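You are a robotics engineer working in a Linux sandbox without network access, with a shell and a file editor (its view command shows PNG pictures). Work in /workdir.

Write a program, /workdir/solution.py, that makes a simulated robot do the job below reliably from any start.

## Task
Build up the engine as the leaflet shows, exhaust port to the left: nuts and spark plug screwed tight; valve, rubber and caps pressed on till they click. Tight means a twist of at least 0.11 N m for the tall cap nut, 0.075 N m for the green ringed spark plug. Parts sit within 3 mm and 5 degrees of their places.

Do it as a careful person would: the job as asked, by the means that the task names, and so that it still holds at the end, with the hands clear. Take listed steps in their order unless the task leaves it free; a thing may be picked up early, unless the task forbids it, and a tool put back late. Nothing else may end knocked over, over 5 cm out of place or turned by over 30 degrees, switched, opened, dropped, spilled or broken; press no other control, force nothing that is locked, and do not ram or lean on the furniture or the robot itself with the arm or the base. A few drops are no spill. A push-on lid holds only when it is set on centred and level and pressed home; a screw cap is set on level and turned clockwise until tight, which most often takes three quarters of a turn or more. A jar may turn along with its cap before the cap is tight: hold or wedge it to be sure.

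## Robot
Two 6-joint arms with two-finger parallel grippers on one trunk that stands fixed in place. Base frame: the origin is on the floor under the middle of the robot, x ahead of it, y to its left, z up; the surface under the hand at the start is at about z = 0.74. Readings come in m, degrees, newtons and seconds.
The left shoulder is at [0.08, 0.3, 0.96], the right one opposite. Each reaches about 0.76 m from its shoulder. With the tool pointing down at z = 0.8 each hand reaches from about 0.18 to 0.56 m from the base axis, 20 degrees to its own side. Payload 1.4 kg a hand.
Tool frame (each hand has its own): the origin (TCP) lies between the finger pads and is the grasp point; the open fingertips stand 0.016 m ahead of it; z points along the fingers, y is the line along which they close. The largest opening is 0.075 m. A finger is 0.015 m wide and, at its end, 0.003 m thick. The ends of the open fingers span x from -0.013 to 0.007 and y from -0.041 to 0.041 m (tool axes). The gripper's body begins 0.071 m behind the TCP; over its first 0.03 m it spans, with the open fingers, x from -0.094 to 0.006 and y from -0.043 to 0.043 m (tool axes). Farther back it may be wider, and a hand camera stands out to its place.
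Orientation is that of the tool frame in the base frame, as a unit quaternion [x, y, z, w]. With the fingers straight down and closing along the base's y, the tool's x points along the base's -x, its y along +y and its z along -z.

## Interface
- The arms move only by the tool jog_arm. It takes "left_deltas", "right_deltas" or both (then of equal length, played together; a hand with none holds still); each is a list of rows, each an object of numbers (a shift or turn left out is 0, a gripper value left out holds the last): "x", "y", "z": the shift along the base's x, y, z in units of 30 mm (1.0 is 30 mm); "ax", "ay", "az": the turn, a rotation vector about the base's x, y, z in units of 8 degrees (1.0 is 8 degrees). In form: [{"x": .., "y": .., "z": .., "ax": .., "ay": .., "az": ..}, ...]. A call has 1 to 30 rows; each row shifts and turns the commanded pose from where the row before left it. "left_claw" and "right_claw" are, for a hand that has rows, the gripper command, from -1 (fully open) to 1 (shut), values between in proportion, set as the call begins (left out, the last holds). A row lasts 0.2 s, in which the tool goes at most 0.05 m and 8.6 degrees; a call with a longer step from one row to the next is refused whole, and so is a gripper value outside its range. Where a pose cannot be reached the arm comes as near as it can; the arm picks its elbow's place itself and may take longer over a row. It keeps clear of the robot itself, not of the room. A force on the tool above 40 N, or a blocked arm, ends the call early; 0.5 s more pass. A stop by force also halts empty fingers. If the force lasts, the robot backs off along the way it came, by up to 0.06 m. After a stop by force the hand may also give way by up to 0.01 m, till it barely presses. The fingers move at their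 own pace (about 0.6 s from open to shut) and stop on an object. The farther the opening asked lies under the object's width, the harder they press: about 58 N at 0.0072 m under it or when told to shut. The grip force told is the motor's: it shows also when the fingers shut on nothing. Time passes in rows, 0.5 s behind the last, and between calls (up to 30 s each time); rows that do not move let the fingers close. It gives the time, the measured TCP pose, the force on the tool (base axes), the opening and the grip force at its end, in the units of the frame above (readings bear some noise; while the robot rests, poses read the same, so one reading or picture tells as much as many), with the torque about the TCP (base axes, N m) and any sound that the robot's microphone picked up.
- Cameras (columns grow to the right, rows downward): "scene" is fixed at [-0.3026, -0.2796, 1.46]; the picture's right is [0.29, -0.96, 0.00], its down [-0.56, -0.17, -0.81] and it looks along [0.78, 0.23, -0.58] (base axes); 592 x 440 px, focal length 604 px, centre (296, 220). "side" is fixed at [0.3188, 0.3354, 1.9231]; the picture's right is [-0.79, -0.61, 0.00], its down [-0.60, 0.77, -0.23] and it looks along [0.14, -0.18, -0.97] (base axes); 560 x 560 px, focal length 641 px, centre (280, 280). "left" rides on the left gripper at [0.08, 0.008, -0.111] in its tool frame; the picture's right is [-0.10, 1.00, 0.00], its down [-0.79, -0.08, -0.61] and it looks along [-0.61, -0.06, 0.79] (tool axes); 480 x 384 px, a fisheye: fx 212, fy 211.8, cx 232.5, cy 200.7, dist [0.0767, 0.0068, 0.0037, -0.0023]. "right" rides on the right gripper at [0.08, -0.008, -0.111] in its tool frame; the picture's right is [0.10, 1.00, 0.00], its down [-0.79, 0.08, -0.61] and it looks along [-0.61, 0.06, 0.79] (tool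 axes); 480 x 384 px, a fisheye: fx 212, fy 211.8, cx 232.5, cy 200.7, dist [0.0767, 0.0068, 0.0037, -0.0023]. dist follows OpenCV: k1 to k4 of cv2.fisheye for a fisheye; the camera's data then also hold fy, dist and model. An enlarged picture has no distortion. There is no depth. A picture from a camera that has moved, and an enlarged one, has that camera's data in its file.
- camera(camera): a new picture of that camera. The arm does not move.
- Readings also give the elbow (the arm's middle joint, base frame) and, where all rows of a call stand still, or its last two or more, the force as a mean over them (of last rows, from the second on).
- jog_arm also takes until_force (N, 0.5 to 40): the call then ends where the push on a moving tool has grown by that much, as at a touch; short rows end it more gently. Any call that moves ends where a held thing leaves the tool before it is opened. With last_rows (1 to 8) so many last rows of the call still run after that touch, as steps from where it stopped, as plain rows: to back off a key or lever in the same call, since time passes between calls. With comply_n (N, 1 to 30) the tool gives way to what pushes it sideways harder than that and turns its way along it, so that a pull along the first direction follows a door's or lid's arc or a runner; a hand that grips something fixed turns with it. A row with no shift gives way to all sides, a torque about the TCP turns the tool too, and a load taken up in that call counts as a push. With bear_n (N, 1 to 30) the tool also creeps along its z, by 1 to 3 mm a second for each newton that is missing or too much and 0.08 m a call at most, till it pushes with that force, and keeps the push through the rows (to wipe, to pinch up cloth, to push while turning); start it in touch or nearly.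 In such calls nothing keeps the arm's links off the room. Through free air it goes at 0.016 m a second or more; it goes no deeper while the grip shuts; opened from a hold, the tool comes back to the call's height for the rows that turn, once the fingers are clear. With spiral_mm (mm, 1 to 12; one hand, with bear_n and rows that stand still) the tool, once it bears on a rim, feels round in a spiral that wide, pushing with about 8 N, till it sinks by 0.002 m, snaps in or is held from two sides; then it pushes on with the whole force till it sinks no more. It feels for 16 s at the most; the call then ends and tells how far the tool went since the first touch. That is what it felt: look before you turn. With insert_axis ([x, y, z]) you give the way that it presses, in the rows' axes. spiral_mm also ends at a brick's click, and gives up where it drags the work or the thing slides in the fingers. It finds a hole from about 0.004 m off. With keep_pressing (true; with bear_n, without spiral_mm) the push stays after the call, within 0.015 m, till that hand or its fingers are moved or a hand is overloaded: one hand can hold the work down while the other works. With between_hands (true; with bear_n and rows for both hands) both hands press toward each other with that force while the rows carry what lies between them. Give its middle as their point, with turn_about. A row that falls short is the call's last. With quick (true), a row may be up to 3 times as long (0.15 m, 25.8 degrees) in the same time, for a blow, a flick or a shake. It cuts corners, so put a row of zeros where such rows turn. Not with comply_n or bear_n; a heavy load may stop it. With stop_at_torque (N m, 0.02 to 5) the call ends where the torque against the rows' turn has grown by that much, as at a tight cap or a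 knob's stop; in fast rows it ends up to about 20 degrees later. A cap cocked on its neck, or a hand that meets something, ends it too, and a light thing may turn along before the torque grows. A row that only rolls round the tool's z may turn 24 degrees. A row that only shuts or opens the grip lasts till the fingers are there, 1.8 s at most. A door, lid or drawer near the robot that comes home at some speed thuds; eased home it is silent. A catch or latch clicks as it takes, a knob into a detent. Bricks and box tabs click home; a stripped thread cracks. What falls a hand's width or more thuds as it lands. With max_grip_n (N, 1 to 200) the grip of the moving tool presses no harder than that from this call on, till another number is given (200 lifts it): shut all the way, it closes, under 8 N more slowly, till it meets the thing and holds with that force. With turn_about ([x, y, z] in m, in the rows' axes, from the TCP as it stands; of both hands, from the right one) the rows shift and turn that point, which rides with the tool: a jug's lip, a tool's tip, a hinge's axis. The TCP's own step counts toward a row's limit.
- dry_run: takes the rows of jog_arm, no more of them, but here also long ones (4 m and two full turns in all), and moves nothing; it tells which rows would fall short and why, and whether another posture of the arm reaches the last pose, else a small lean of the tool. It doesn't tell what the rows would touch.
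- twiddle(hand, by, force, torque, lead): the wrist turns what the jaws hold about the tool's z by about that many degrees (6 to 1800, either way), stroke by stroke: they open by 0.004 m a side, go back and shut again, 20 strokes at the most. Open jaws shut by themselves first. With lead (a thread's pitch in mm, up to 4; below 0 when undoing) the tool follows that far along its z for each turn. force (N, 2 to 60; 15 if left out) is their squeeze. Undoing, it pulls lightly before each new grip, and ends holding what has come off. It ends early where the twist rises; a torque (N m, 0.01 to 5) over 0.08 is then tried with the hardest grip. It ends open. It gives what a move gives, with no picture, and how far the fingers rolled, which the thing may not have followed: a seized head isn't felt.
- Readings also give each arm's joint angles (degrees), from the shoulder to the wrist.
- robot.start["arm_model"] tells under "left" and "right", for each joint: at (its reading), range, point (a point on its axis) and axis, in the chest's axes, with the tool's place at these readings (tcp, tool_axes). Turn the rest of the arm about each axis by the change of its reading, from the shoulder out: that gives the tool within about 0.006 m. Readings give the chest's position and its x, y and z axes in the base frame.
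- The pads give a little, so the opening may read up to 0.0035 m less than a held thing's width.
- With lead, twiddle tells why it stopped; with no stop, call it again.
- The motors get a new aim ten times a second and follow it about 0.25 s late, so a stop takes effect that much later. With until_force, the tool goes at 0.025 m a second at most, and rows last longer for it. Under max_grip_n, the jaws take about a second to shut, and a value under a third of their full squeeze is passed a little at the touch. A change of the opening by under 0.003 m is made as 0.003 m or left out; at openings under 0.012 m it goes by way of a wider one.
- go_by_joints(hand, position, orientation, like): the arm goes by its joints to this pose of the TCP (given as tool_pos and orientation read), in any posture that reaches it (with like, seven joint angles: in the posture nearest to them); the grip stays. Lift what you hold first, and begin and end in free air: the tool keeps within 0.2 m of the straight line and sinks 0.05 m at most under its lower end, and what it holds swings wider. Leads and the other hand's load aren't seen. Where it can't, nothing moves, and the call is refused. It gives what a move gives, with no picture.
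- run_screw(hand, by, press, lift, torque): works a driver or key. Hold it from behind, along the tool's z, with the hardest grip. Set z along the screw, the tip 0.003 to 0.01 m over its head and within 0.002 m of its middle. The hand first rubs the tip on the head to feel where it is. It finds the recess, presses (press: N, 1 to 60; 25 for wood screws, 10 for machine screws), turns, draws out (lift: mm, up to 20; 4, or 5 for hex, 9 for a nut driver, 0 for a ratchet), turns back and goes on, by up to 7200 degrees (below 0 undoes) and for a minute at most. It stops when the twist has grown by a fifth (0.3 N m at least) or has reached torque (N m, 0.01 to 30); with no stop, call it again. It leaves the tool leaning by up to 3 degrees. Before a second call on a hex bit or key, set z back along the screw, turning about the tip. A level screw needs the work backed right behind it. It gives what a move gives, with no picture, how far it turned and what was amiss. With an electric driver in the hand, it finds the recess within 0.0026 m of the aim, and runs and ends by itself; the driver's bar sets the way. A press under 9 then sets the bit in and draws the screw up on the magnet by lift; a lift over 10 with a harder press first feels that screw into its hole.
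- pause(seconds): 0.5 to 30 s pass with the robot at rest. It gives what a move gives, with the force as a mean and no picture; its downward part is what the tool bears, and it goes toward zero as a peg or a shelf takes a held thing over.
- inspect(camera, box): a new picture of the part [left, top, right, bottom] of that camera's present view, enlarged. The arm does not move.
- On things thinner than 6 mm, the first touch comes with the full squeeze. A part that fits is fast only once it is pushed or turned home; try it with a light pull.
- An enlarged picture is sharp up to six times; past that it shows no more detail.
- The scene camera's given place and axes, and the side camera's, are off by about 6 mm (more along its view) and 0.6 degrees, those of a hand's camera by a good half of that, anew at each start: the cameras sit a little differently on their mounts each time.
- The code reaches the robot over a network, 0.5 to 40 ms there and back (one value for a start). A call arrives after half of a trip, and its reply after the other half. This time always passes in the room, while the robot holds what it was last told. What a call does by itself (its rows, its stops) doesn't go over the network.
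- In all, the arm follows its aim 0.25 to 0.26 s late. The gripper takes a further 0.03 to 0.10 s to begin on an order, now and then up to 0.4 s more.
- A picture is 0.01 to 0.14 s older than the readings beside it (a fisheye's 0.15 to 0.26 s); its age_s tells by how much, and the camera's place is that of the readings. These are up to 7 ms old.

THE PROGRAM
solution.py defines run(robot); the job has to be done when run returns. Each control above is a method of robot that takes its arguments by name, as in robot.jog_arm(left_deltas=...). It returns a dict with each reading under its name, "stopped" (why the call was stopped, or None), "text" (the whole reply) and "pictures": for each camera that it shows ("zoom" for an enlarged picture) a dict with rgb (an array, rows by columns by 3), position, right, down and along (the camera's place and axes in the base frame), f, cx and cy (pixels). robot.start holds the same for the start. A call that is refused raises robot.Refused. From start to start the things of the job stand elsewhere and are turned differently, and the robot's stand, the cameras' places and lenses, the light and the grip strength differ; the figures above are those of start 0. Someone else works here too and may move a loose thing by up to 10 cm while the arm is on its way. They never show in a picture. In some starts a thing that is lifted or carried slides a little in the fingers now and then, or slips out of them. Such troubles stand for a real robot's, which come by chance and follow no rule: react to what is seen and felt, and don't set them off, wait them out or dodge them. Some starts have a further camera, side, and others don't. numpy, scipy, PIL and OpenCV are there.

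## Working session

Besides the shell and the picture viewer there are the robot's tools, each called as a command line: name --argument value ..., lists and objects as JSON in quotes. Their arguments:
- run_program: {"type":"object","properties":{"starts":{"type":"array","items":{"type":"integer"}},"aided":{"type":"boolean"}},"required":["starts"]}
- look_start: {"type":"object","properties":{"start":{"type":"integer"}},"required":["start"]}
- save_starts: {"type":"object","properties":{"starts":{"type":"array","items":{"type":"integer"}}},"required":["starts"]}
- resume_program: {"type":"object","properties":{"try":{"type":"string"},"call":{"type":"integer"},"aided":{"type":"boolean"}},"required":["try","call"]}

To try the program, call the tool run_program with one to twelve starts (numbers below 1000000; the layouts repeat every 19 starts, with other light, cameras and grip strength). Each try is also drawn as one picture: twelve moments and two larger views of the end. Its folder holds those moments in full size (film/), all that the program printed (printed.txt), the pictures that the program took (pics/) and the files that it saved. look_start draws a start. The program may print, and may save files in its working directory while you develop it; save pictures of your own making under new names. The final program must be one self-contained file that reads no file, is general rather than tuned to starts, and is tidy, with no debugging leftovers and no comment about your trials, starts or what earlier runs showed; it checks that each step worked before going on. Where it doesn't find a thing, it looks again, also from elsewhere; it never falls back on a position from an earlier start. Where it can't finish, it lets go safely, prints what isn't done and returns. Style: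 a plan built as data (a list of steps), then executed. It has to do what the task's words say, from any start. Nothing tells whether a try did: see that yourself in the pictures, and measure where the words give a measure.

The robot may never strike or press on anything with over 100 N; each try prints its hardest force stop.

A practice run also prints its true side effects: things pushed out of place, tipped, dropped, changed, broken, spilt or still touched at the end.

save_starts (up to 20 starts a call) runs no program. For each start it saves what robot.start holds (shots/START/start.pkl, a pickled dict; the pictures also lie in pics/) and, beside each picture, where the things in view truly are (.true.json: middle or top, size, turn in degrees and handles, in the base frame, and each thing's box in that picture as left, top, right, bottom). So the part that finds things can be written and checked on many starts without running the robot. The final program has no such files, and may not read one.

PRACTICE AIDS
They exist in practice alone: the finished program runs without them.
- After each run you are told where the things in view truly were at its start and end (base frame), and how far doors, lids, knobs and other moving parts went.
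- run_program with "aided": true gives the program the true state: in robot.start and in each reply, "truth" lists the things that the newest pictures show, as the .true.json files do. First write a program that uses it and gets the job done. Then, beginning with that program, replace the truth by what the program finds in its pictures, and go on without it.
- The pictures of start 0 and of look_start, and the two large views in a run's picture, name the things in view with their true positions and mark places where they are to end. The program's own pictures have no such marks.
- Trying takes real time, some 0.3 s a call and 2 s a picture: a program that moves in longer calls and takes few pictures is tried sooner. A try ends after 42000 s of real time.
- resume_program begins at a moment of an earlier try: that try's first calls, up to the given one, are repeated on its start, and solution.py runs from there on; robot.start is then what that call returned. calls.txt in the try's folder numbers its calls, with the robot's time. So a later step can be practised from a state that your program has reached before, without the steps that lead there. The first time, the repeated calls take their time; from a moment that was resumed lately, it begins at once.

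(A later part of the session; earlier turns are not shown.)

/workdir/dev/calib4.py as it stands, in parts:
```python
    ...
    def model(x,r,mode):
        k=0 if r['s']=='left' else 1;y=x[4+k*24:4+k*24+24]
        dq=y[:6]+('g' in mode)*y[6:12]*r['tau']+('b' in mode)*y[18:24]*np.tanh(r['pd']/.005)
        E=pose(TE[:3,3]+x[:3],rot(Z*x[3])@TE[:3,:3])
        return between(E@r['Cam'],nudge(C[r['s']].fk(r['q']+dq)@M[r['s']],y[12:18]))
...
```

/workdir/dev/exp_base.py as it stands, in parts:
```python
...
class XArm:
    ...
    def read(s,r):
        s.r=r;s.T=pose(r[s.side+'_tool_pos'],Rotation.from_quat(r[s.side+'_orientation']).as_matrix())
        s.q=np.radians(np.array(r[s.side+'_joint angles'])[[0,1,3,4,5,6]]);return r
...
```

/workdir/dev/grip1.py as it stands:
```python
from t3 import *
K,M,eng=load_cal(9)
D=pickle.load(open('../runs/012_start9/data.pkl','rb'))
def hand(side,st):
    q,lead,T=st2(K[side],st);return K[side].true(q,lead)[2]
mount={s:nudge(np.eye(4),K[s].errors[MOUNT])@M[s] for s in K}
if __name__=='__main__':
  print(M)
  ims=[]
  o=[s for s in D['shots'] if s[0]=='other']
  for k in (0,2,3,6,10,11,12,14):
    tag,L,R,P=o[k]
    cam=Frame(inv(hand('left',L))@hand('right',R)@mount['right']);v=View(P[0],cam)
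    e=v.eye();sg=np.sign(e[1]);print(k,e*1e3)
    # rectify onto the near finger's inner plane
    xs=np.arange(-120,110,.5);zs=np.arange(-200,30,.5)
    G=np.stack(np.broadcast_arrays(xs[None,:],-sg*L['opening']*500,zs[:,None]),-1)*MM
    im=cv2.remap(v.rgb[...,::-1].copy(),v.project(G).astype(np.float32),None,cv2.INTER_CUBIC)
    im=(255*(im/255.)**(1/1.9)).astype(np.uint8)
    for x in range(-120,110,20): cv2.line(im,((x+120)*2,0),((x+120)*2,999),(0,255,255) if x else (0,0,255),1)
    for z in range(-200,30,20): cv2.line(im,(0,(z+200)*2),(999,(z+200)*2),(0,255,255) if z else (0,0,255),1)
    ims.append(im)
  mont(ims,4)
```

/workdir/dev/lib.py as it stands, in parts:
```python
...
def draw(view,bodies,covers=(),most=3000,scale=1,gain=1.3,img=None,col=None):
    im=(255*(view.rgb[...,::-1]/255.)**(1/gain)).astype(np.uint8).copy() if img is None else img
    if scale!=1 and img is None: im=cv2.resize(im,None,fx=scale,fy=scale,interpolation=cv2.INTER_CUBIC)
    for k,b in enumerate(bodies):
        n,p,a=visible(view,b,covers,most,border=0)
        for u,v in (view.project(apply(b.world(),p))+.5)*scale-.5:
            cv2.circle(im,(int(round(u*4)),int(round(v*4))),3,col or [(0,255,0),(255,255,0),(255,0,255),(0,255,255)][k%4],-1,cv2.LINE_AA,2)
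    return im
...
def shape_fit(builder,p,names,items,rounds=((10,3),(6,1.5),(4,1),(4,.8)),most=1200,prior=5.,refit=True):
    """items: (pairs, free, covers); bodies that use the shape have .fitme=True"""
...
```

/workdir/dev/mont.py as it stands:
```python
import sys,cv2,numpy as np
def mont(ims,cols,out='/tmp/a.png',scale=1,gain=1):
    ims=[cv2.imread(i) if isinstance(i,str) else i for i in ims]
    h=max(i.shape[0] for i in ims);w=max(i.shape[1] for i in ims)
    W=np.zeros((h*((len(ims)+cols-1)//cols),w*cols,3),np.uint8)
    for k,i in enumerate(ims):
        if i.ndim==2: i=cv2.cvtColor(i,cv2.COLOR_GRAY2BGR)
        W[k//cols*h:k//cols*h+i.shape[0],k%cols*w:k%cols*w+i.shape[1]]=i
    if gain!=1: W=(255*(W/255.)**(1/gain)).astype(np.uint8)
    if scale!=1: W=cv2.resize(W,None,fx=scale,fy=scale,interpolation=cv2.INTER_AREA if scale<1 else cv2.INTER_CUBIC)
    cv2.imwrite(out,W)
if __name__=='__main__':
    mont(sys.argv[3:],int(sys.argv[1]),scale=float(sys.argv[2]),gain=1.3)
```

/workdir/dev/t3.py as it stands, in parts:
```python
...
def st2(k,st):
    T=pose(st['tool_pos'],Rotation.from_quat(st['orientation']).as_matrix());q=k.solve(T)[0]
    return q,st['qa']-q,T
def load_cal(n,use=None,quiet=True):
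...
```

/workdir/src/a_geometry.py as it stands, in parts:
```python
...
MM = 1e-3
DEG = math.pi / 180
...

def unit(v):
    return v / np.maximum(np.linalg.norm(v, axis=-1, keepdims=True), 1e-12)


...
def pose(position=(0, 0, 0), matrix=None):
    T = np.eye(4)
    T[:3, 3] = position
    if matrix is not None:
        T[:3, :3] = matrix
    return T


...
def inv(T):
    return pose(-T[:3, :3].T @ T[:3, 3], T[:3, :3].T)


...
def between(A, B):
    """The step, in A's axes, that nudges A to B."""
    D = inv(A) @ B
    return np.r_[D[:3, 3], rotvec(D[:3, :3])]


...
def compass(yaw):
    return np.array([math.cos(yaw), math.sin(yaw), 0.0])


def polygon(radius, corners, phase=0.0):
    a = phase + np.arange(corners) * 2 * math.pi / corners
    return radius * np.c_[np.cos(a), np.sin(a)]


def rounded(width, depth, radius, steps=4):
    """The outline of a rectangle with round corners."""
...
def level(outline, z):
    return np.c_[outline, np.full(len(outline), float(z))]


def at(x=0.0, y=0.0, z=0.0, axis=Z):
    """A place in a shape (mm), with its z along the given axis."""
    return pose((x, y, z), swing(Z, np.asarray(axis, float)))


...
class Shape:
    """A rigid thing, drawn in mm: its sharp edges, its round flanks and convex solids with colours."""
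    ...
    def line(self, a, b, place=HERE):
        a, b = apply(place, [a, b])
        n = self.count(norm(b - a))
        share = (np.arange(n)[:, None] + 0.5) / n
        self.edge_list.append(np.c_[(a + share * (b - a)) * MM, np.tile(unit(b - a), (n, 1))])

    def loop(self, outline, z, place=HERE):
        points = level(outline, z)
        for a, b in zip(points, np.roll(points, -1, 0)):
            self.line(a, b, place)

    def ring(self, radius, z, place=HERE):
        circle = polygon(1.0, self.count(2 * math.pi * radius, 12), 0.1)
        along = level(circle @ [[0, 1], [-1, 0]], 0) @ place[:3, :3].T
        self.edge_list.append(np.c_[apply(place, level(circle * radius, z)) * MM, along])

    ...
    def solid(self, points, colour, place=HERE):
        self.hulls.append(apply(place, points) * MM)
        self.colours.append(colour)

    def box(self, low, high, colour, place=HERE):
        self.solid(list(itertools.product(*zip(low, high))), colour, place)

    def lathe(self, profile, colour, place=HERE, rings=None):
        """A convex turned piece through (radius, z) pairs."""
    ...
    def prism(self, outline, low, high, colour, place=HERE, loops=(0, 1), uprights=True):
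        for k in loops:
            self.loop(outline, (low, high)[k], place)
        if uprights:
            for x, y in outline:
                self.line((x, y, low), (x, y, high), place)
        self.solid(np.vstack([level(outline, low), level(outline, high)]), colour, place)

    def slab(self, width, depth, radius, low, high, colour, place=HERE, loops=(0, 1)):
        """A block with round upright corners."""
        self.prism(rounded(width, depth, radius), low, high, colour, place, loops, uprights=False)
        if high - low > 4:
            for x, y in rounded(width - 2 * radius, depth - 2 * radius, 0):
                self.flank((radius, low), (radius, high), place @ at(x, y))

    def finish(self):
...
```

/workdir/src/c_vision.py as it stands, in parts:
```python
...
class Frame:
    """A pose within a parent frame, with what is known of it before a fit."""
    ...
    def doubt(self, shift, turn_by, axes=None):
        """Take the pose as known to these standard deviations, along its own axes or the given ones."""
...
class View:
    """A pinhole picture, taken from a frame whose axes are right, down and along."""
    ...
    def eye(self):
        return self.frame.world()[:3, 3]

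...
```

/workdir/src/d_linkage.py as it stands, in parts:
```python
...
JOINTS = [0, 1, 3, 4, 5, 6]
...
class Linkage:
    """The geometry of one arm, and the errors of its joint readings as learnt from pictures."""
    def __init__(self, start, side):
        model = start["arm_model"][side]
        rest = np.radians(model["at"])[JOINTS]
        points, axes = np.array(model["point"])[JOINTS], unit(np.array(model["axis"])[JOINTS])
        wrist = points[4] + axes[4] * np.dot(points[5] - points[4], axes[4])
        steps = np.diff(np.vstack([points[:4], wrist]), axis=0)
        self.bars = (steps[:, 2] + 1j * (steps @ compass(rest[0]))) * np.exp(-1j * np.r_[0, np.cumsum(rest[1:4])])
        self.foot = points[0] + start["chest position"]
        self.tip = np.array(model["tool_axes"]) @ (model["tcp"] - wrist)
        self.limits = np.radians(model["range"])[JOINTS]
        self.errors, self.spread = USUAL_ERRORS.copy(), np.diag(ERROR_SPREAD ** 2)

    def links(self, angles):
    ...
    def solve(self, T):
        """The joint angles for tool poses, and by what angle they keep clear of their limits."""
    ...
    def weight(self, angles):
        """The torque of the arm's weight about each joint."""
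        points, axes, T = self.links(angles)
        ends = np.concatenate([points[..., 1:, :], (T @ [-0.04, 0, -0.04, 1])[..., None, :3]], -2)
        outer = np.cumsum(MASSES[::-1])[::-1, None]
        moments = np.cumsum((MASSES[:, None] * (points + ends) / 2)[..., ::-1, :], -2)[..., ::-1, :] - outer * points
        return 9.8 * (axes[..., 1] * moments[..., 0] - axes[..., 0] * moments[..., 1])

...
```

View /tmp/a.png

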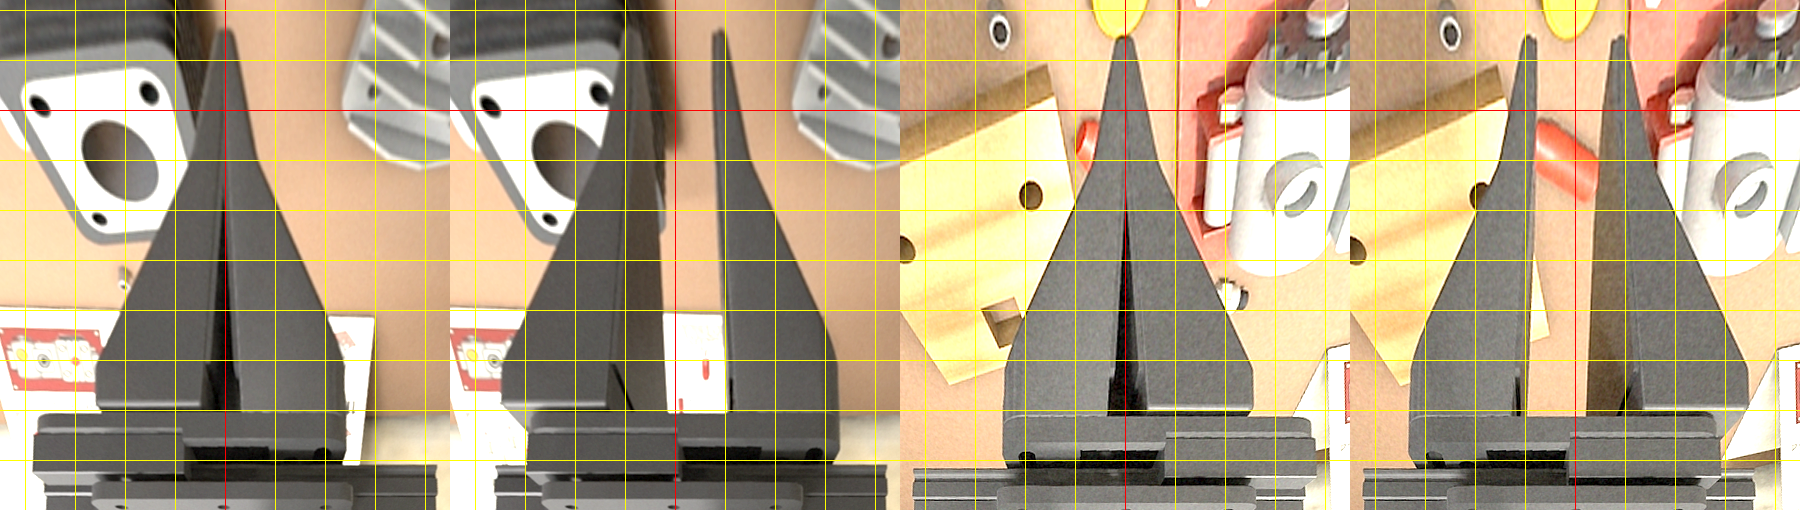

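```bash
cd /workdir/dev; cat > grip3.py <<'EOF'
from grip1 import *
ZS=(16,-10,-28,-40,-46,-59)
p=dict(n0=6,n1=2,f0=-6,f1=-29.5,f2=-48,f3=-65,f4=-80,o0=2,o1=6.8,o4=23,o5=25,i1=0.1,i4=2,i0=0,zk=-10)
def finger(p,sg):
    g=type('G',(),p);s=Shape(2.0)
    zs=(16,g.zk,-28,-40,-46,-59)
    near=np.interp(zs,[-59,16],[g.n1,g.n0]);far=[g.f0,g.f1,g.f2,g.f3,g.f4,-96]
    inner=np.interp(zs,[-46,g.zk,16],[g.i4,g.i1,g.i0]);outer=np.interp(zs,[-59,-46,g.zk,16],[g.o5,g.o4,g.o1,g.o0])
    C=np.array([[(near[k],sg*outer[k],z),(near[k],sg*inner[k],z),(far[k],sg*inner[k],z),(far[k],sg*min(outer[k],15),z)] for k,z in enumerate(zs)])
    for k in range(5):
        s.solid(np.vstack(C[k:k+2]),'black')
        if k<4:
            for j in range(3): s.line(C[k,j],C[k+1,j])
    s.line(C[0,0],C[0,1]);s.line(C[0,1],C[0,2])
    return s.finish()
def both(p,opening):
    pass
class Two:
    pass
if __name__=='__main__':
  items=[];views=[]
  body=Shape(3);body.box((-94,-43,-86),(6,43,-59),'black');body.finish()
  # mirror trick: fit only with a shape that holds both fingers apart by a fixed gap, shifted per finger
  def pairshape(p):
    a,b=finger(p,1),finger(p,-1);s=Shape(2);sh=np.array([0,.5,0])
    s.edge_list=[a.edges+np.r_[sh,0,0,0],b.edges-np.r_[sh,0,0,0]];s.hulls=[h+sh for h in a.hulls]+[h-sh for h in b.hulls];s.colours=a.colours*2
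    return s.finish()
  S=pairshape(p)
  def bodies(op):
    B=[Frame(pose((0,sg*(op/2-.5),0)),shape=S) for sg in (1,-1)]
    for b in B: b.fitme=1
    return B
  for j,side in ((0,'left'),(2,'right')):
    cam=Frame(mount[side]).doubt(.002,.005);pairs=[]
    for tag,L,R,P in [s for s in D['shots'] if s[0]=='own'][:5]:
        v=View(P[j],cam);B=bodies((L if j==0 else R)['opening']);pairs+=[(v,b) for b in B];views.append((v,B))
    items.append((pairs,[cam],[Frame(np.eye(4),shape=body)]))
  o=[s for s in D['shots'] if s[0]=='other']
  for k in (0,1,4,5,6,7,8,10,11):
    tag,L,R,P=o[k]
    cam=Frame(inv(hand('left',L))@hand('right',R)@mount['right']).doubt(.0015,.003);B=bodies(L['opening']);vs=[View(x,cam) for x in P]
    items.append(([(v,b) for v in vs for b in B],[cam],B));views.append((vs[1],B))
  p=shape_fit(pairshape,p,list(p),items,rounds=((6,2),(4,1),(4,.8)),prior=2)
  for it,s in zip(items,K): print(between(M[s],it[1][0].T)*[1e3,1e3,1e3,57,57,57],between(mount[s],it[1][0].T)*[1e3,1e3,1e3,57,57,57],np.sqrt(np.diag(it[1][0].spread))*[1e3,1e3,1e3,57,57,57])
  mont([draw(v,B,B,gain=2) for v,B in [views[k] for k in (0,3,6,9,10,13,14,17)]],4,scale=.95)
EOF
python3 grip3.py
```

```text
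rms 0.42 n0=5.46, n1=5.50, f0=-5.44, f1=-29.66, f2=-44.98, f3=-61.11, f4=-73.70, o0=2.85, o1=7.56, o4=22.17, o5=25.00, i1=0.69, i4=3.04, i0=-0.17, zk=-10.84
[ 3.37 -0.62  2.94  0.65 -0.31 -0.18] [ 0.31  1.21  1.13  0.33 -0.09 -0.02] [0.16 0.24 0.18 0.12 0.07 0.06]
[-1.32 -0.35  0.64  0.22 -0.27 -0.14] [0.07 0.67 0.97 0.32 0.01 0.02] [0.16 0.23 0.18 0.11 0.07 0.06]
```

View /tmp/a.png

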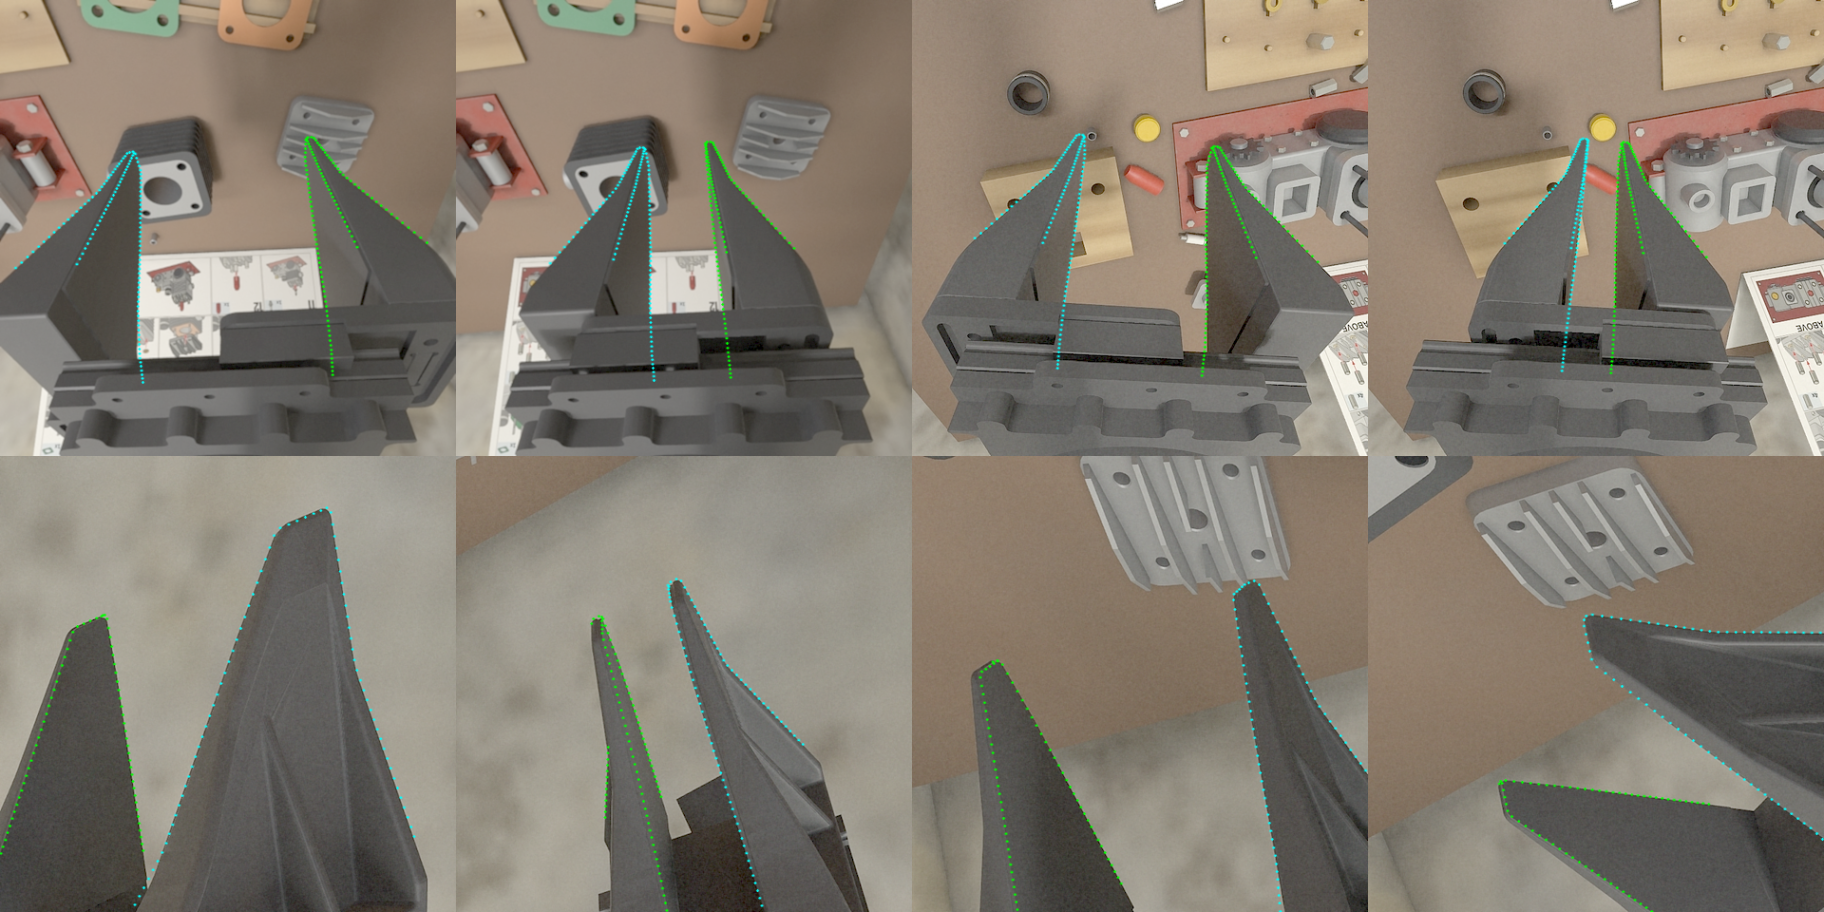

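```bash
cd /workdir/dev; cat > t4.py <<'EOF'
from t3 import *
for n in (9,27,28):
    TE,res,start=pickle.load(open(f'cal{n}.pkl','rb'))
    for side in ('left','right'):
        k=Linkage(start,side);R=[st2(k,r[1]) for r in res[:72] if r[0]==side]
        q=np.array([r[0] for r in R]);L=np.array([r[1] for r in R])[1:]/DEG;s=np.sign(np.diff(q,axis=0));big=np.abs(np.diff(q,axis=0))>3*DEG;W=k.weight(q)[1:]
        out=[]
        for j in range(6):
            A=np.c_[s[:,j],s[:,j]*np.abs(W[:,j]),np.ones(len(s)),W[:,j]][big[:,j]];b=L[big[:,j],j]
            x=np.linalg.solve(A.T@A+.02*np.eye(4),A.T@b);out.append('%5.2f %5.2f %5.2f %5.2f sd%.2f'%(*x,np.std(b-A@x)))
        print(n,side[0],' | '.join(out))
print(np.abs(W).mean(0),W.std(0))
EOF
python3 t4.py
```

```text
9 l -23.94  0.00 76.92  0.00 sd26.63 |  0.08  0.15 -0.40  0.02 sd0.18 | -1.55  0.43  1.25 -0.24 sd0.25 |  1.37  0.05 -0.22  0.17 sd0.21 | -2.15 -1.84  0.58 242.88 sd6.43 | -77.05 -43.18 19.41 303.20 sd74.59
9 r  0.34  0.00  0.06  0.00 sd0.16 |  0.80  0.07  0.09 -0.05 sd0.22 | -1.77  0.47  0.64 -0.11 sd0.28 |  0.95  0.29 -0.12  0.01 sd0.25 |  0.99  0.08  0.09 -0.41 sd0.20 |  0.78  0.03  0.07 -0.04 sd0.16
27 l -21.41  0.00 74.18  0.00 sd29.33 |  0.12  0.15  0.15 -0.06 sd0.19 |  0.28  0.13 -0.76  0.12 sd0.28 |  0.96  0.28  0.10 -0.24 sd0.26 | -1.70 -5.37  0.41 243.98 sd6.57 | -81.78 -76.44 14.37 246.10 sd72.00
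27 r  0.37  0.00  0.11  0.00 sd0.14 |  0.44  0.11 -0.27 -0.01 sd0.27 |  1.77 -0.11 -1.59  0.25 sd0.30 |  1.45 -0.11 -0.02 -0.01 sd0.27 |  0.88  0.20  0.09 -0.07 sd0.18 |  0.75 -0.21  0.13  0.20 sd0.16
28 l -23.93  0.00 76.85  0.00 sd26.65 |  0.46  0.10 -0.03 -0.04 sd0.21 |  1.83 -0.14 -1.04  0.17 sd0.38 |  1.04  0.27  0.01 -0.11 sd0.30 | -2.14 -1.43  0.52 243.16 sd6.45 | -77.01 -57.36 19.19 313.93 sd74.58
28 r  0.33  0.00  0.01  0.00 sd0.23 |  0.86  0.07  0.17 -0.07 sd0.34 | -1.20  0.38  0.35 -0.04 sd0.43 |  1.01  0.19 -0.23  0.09 sd0.32 |  0.95  0.25 -0.04 -0.44 sd0.15 |  0.74 -0.04  0.07 -0.51 sd0.19
[0.   7.23 6.17 0.69 0.16 0.  ] [0.   2.54 0.32 0.27 0.18 0.  ]
```

```bash
cd /workdir; python3 - <<'EOF'
s=open('src/a_geometry.py').read()
s=s.replace('''def unit(v):''','''def unit(v):''')
open('src/a_geometry.py','w').write(s)
s=open('src/d_linkage.py').read()
s=s.replace("(steps @ compass(rest[0]))) * np.exp(-1j * np.r_[0, np.cumsum(rest[1:4])])","(steps @ np.cross(axes[1], Z))) * np.exp(-1j * np.r_[0, np.cumsum(rest[1:4])])")
s=s.replace('''        self.limits = np.radians(model["range"])[JOINTS]
''','''        self.limits = np.radians(model["range"])[JOINTS]
        self.limits[0] = -100 * DEG, 100 * DEG
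''')
open('src/d_linkage.py','w').write(s)
s=open('dev/t3.py').read()
s=s.replace("return q,st['qa']-q,T","return q,k.solve(st['aim'])[0]-q,T")
open('dev/t3.py','w').write(s)
EOF
cat > src/b_shapes.py <<'EOF'
# ---------------------------------------------------------------- the things (mm)

STUDS = [(29, 29), (-29, -29), (29, -29), (-29, 29)]
DECK, STUD_TOP = 92.0, 184.2


def engine_shape():
    s = Shape(2.5)
    s.prism(rounded(269.5, 149.3, 0), 0, 5.6, "red", at(55.1))
    for x, y in itertools.product((-69, 179.2), (-64, 64)):
        s.prism(polygon(5.5, 6), 5.6, 10.1, "grey", at(x, y), loops=(1,), uprights=False)
    s.slab(86.2, 86.2, 12, 84, DECK, "grey", loops=(1,))
    s.box((-39, -39, 10), (39, 39, 84), "grey")
    s.ring(26.6, DECK)
    for x, y in STUDS:
        s.lathe([(3.2, DECK), (3.2, 167.7)], "black", at(x, y), rings=(1,))
        s.lathe([(3.35, 167.7), (3.35, STUD_TOP)], "grey", at(x, y), rings=(1,))
    for x, y in STUDS[:2]:
        s.ring(5.65, DECK, at(x, y))
    s.lathe([(21.1, 96), (21.1, 130.5), (19.6, 132.2)], "grey", rings=(1, 2))
    for z in (128, 126.4, 124.4, 122.7):
        s.ring(21.1, z)
    s.slab(48, 52.1, 6, 72, 86.2, "grey", at(86), loops=())
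    s.loop(rounded(48, 52.1, 6), 88, at(86))
    s.loop(rounded(28.4, 36.5, 0), 88, at(86))
    s.loop(rounded(26.8, 34.8, 0), 87, at(86))
    s.lathe([(13.45, 78), (13.45, 86.2)], "grey", at(140, -12), rings=())
    s.ring(13.45, 88, at(140, -12))
    s.ring(8.15, 87.7, at(140, -12))
    s.lathe([(34.3, -32.3), (34.3, 32.3)], "grey", at(124.1, 0, 45.7, Y))
    s.lathe([(34.9, 43.4), (34.9, 51.9), (29, 58)], "black", at(0, 0, 42.9, -Y))
    s.solid(np.vstack([level(polygon(22, 12), z) for z in (32, 50)]), "black", at(124.1, 0, 45.7, -Y))
    s.box((0, -31, 10), (130, 31, 72), "grey")
    s.box((-40, -39, 10), (100, -31, 62), "grey")
    for x in (-57.8, 173.9):
        s.lathe([(10.4, -19), (10.4, 19)], "grey", at(x, 0, 22.1, Y), rings=())
        for side in (-1, 1):
            s.box((x - 12, side * 20, 6), (x + 12, side * 30, 34), "red")
    return s.finish()


# Along a finger: z, the x of its sloping edge, and the y of its inner and outer faces.
FINGER = np.array([(16, -5.5, -0.1, 2.8), (-10.8, -29.7, 0.7, 7.5), (-28, -45.5, 1.8, 14.7), (-40, -62, 2.6, 19.7),
                   (-46, -77, 3.0, 22.2), (-50, -96, 3.0, 24), (-59, -96, 3.0, 25)])
FINGER_EDGE = 5.5


def finger_shape(side):
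    s = Shape(2.0)
    cuts = np.array([[(FINGER_EDGE, side * outer, z), (FINGER_EDGE, side * inner, z), (x, side * inner, z),
                      (x, side * min(outer, 15), z)] for z, x, inner, outer in FINGER])
    for k in range(len(cuts) - 1):
        s.solid(np.vstack(cuts[k:k + 2]), "black")
        for a, b in zip(cuts[k, :3], cuts[k + 1, :3]):
            if k < 3:
                s.line(a, b)
    s.line(cuts[0, 0], cuts[0, 1])
    s.line(cuts[0, 1], cuts[0, 2])
    s.box((-96, -side * 30, -68), (6, side * 25, -59), "black")
    return s.finish()


def palm_shape():
    s = Shape(3.0)
    s.box((-95, -44, -86), (6, 44, -66), "black")
    s.solid(np.vstack([level(polygon(32, 12), z) for z in (-86, -200)]), "black", at(-43.5))
    return s.finish()


def camera_shape():
    s = Shape(3.0)
    s.box((-20, -12, -132), (100, 12, -112), "black")
    return s.finish()


def finger_balls():
    """Balls (x, y, z, radius) that cover the finger on the +y side; they are finest at the tip."""
    balls = []
    for z in (16, 13, 10, 6, 2, -3, -9, -16, -24, -33, -42, -50, -60):
        far, inner, outer = (np.interp(-z, -FINGER[:, 0], FINGER[:, k]) for k in (1, 2, 3))
        radius = min((outer - inner) / 2, (16 - z) / 8)
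        for x in np.linspace(FINGER_EDGE - radius, far + radius, 2 + round((FINGER_EDGE - far) / (4 + 2 * radius))):
            balls += [(x, y, z, radius) for y in {round(inner + radius, 1), round(outer - radius, 1)}]
    return np.array(balls) * MM


FINGER_BALLS = finger_balls()
PALM_BALLS = np.array([(x, y, -74, 14) for x in (-84, -64, -44, -24, -4) for y in (-32, -11, 11, 32)]
                      + [(-43.5, 0, z, 32) for z in (-100, -125, -150, -175)] + [(-80, 0, -95, 18)]
                      + [(x, 0, -124, 10) for x in (0, 18, 36, 54, 70)] + [(88, 0, -121, 21)]) * MM
FINGERS, PALM, CAMERA = {side: finger_shape(side) for side in (1, -1)}, palm_shape(), camera_shape()


EOF
cd dev; export OMP_NUM_THREADS=1 OPENBLAS_NUM_THREADS=1; python3 t3.py | grep -v '^\[.*\] \[' | grep -A0 None; python3 t4.py; python3 -c "
from lib import *
print(len(FINGER_BALLS),len(PALM_BALLS))"
```

```text
9 None [0.31 0.33 0.31 0.08 0.08 0.06] [486.88 -95.32 740.  ]
--
27 None [0.43 0.45 0.32 0.08 0.13 0.08] [497.42 -86.81 740.  ]
--
28 None [0.29 0.34 0.27 0.09 0.08 0.07] [487.07 -95.39 740.  ]
9 l  0.39  0.00  0.09  0.00 sd0.16 |  0.08  0.15 -0.38  0.02 sd0.17 | -1.42  0.41  1.14 -0.22 sd0.24 |  1.38  0.05 -0.19  0.16 sd0.21 |  0.99 -0.16  0.02 -0.11 sd0.15 |  0.72  0.09  0.18 -0.18 sd0.16
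9 r  0.34  0.00  0.06  0.00 sd0.16 |  0.80  0.07  0.09 -0.05 sd0.22 | -1.79  0.47  0.66 -0.11 sd0.28 |  0.95  0.29 -0.12  0.01 sd0.25 |  0.99  0.07  0.09 -0.41 sd0.20 |  0.78  0.03  0.06 -0.04 sd0.16
27 l  0.24  0.00  0.08  0.00 sd0.15 |  0.11  0.15  0.16 -0.06 sd0.19 |  0.44  0.10 -0.85  0.13 sd0.28 |  0.95  0.28  0.12 -0.25 sd0.26 |  1.13 -0.21 -0.05 -0.47 sd0.15 |  0.86 -0.03 -0.03 -0.18 sd0.18
27 r  0.37  0.00  0.10  0.00 sd0.14 |  0.44  0.11 -0.27 -0.01 sd0.28 |  1.82 -0.12 -1.60  0.25 sd0.30 |  1.45 -0.11 -0.02 -0.01 sd0.27 |  0.88  0.19  0.09 -0.07 sd0.18 |  0.76 -0.20  0.13  0.20 sd0.16
28 l  0.41  0.00  0.03  0.00 sd0.18 |  0.45  0.11 -0.02 -0.04 sd0.21 |  1.83 -0.14 -1.08  0.17 sd0.38 |  1.04  0.27  0.02 -0.12 sd0.30 |  0.91  0.19  0.04 -0.16 sd0.15 |  0.68  0.10 -0.06 -0.01 sd0.19
28 r  0.33  0.00  0.01  0.00 sd0.23 |  0.86  0.07  0.17 -0.07 sd0.34 | -1.18  0.38  0.32 -0.03 sd0.43 |  1.01  0.19 -0.23  0.09 sd0.32 |  0.95  0.25 -0.04 -0.45 sd0.15 |  0.74 -0.04  0.07 -0.51 sd0.19
[0.   7.23 6.17 0.69 0.16 0.  ] [0.   2.54 0.32 0.27 0.18 0.  ]
140 31
```

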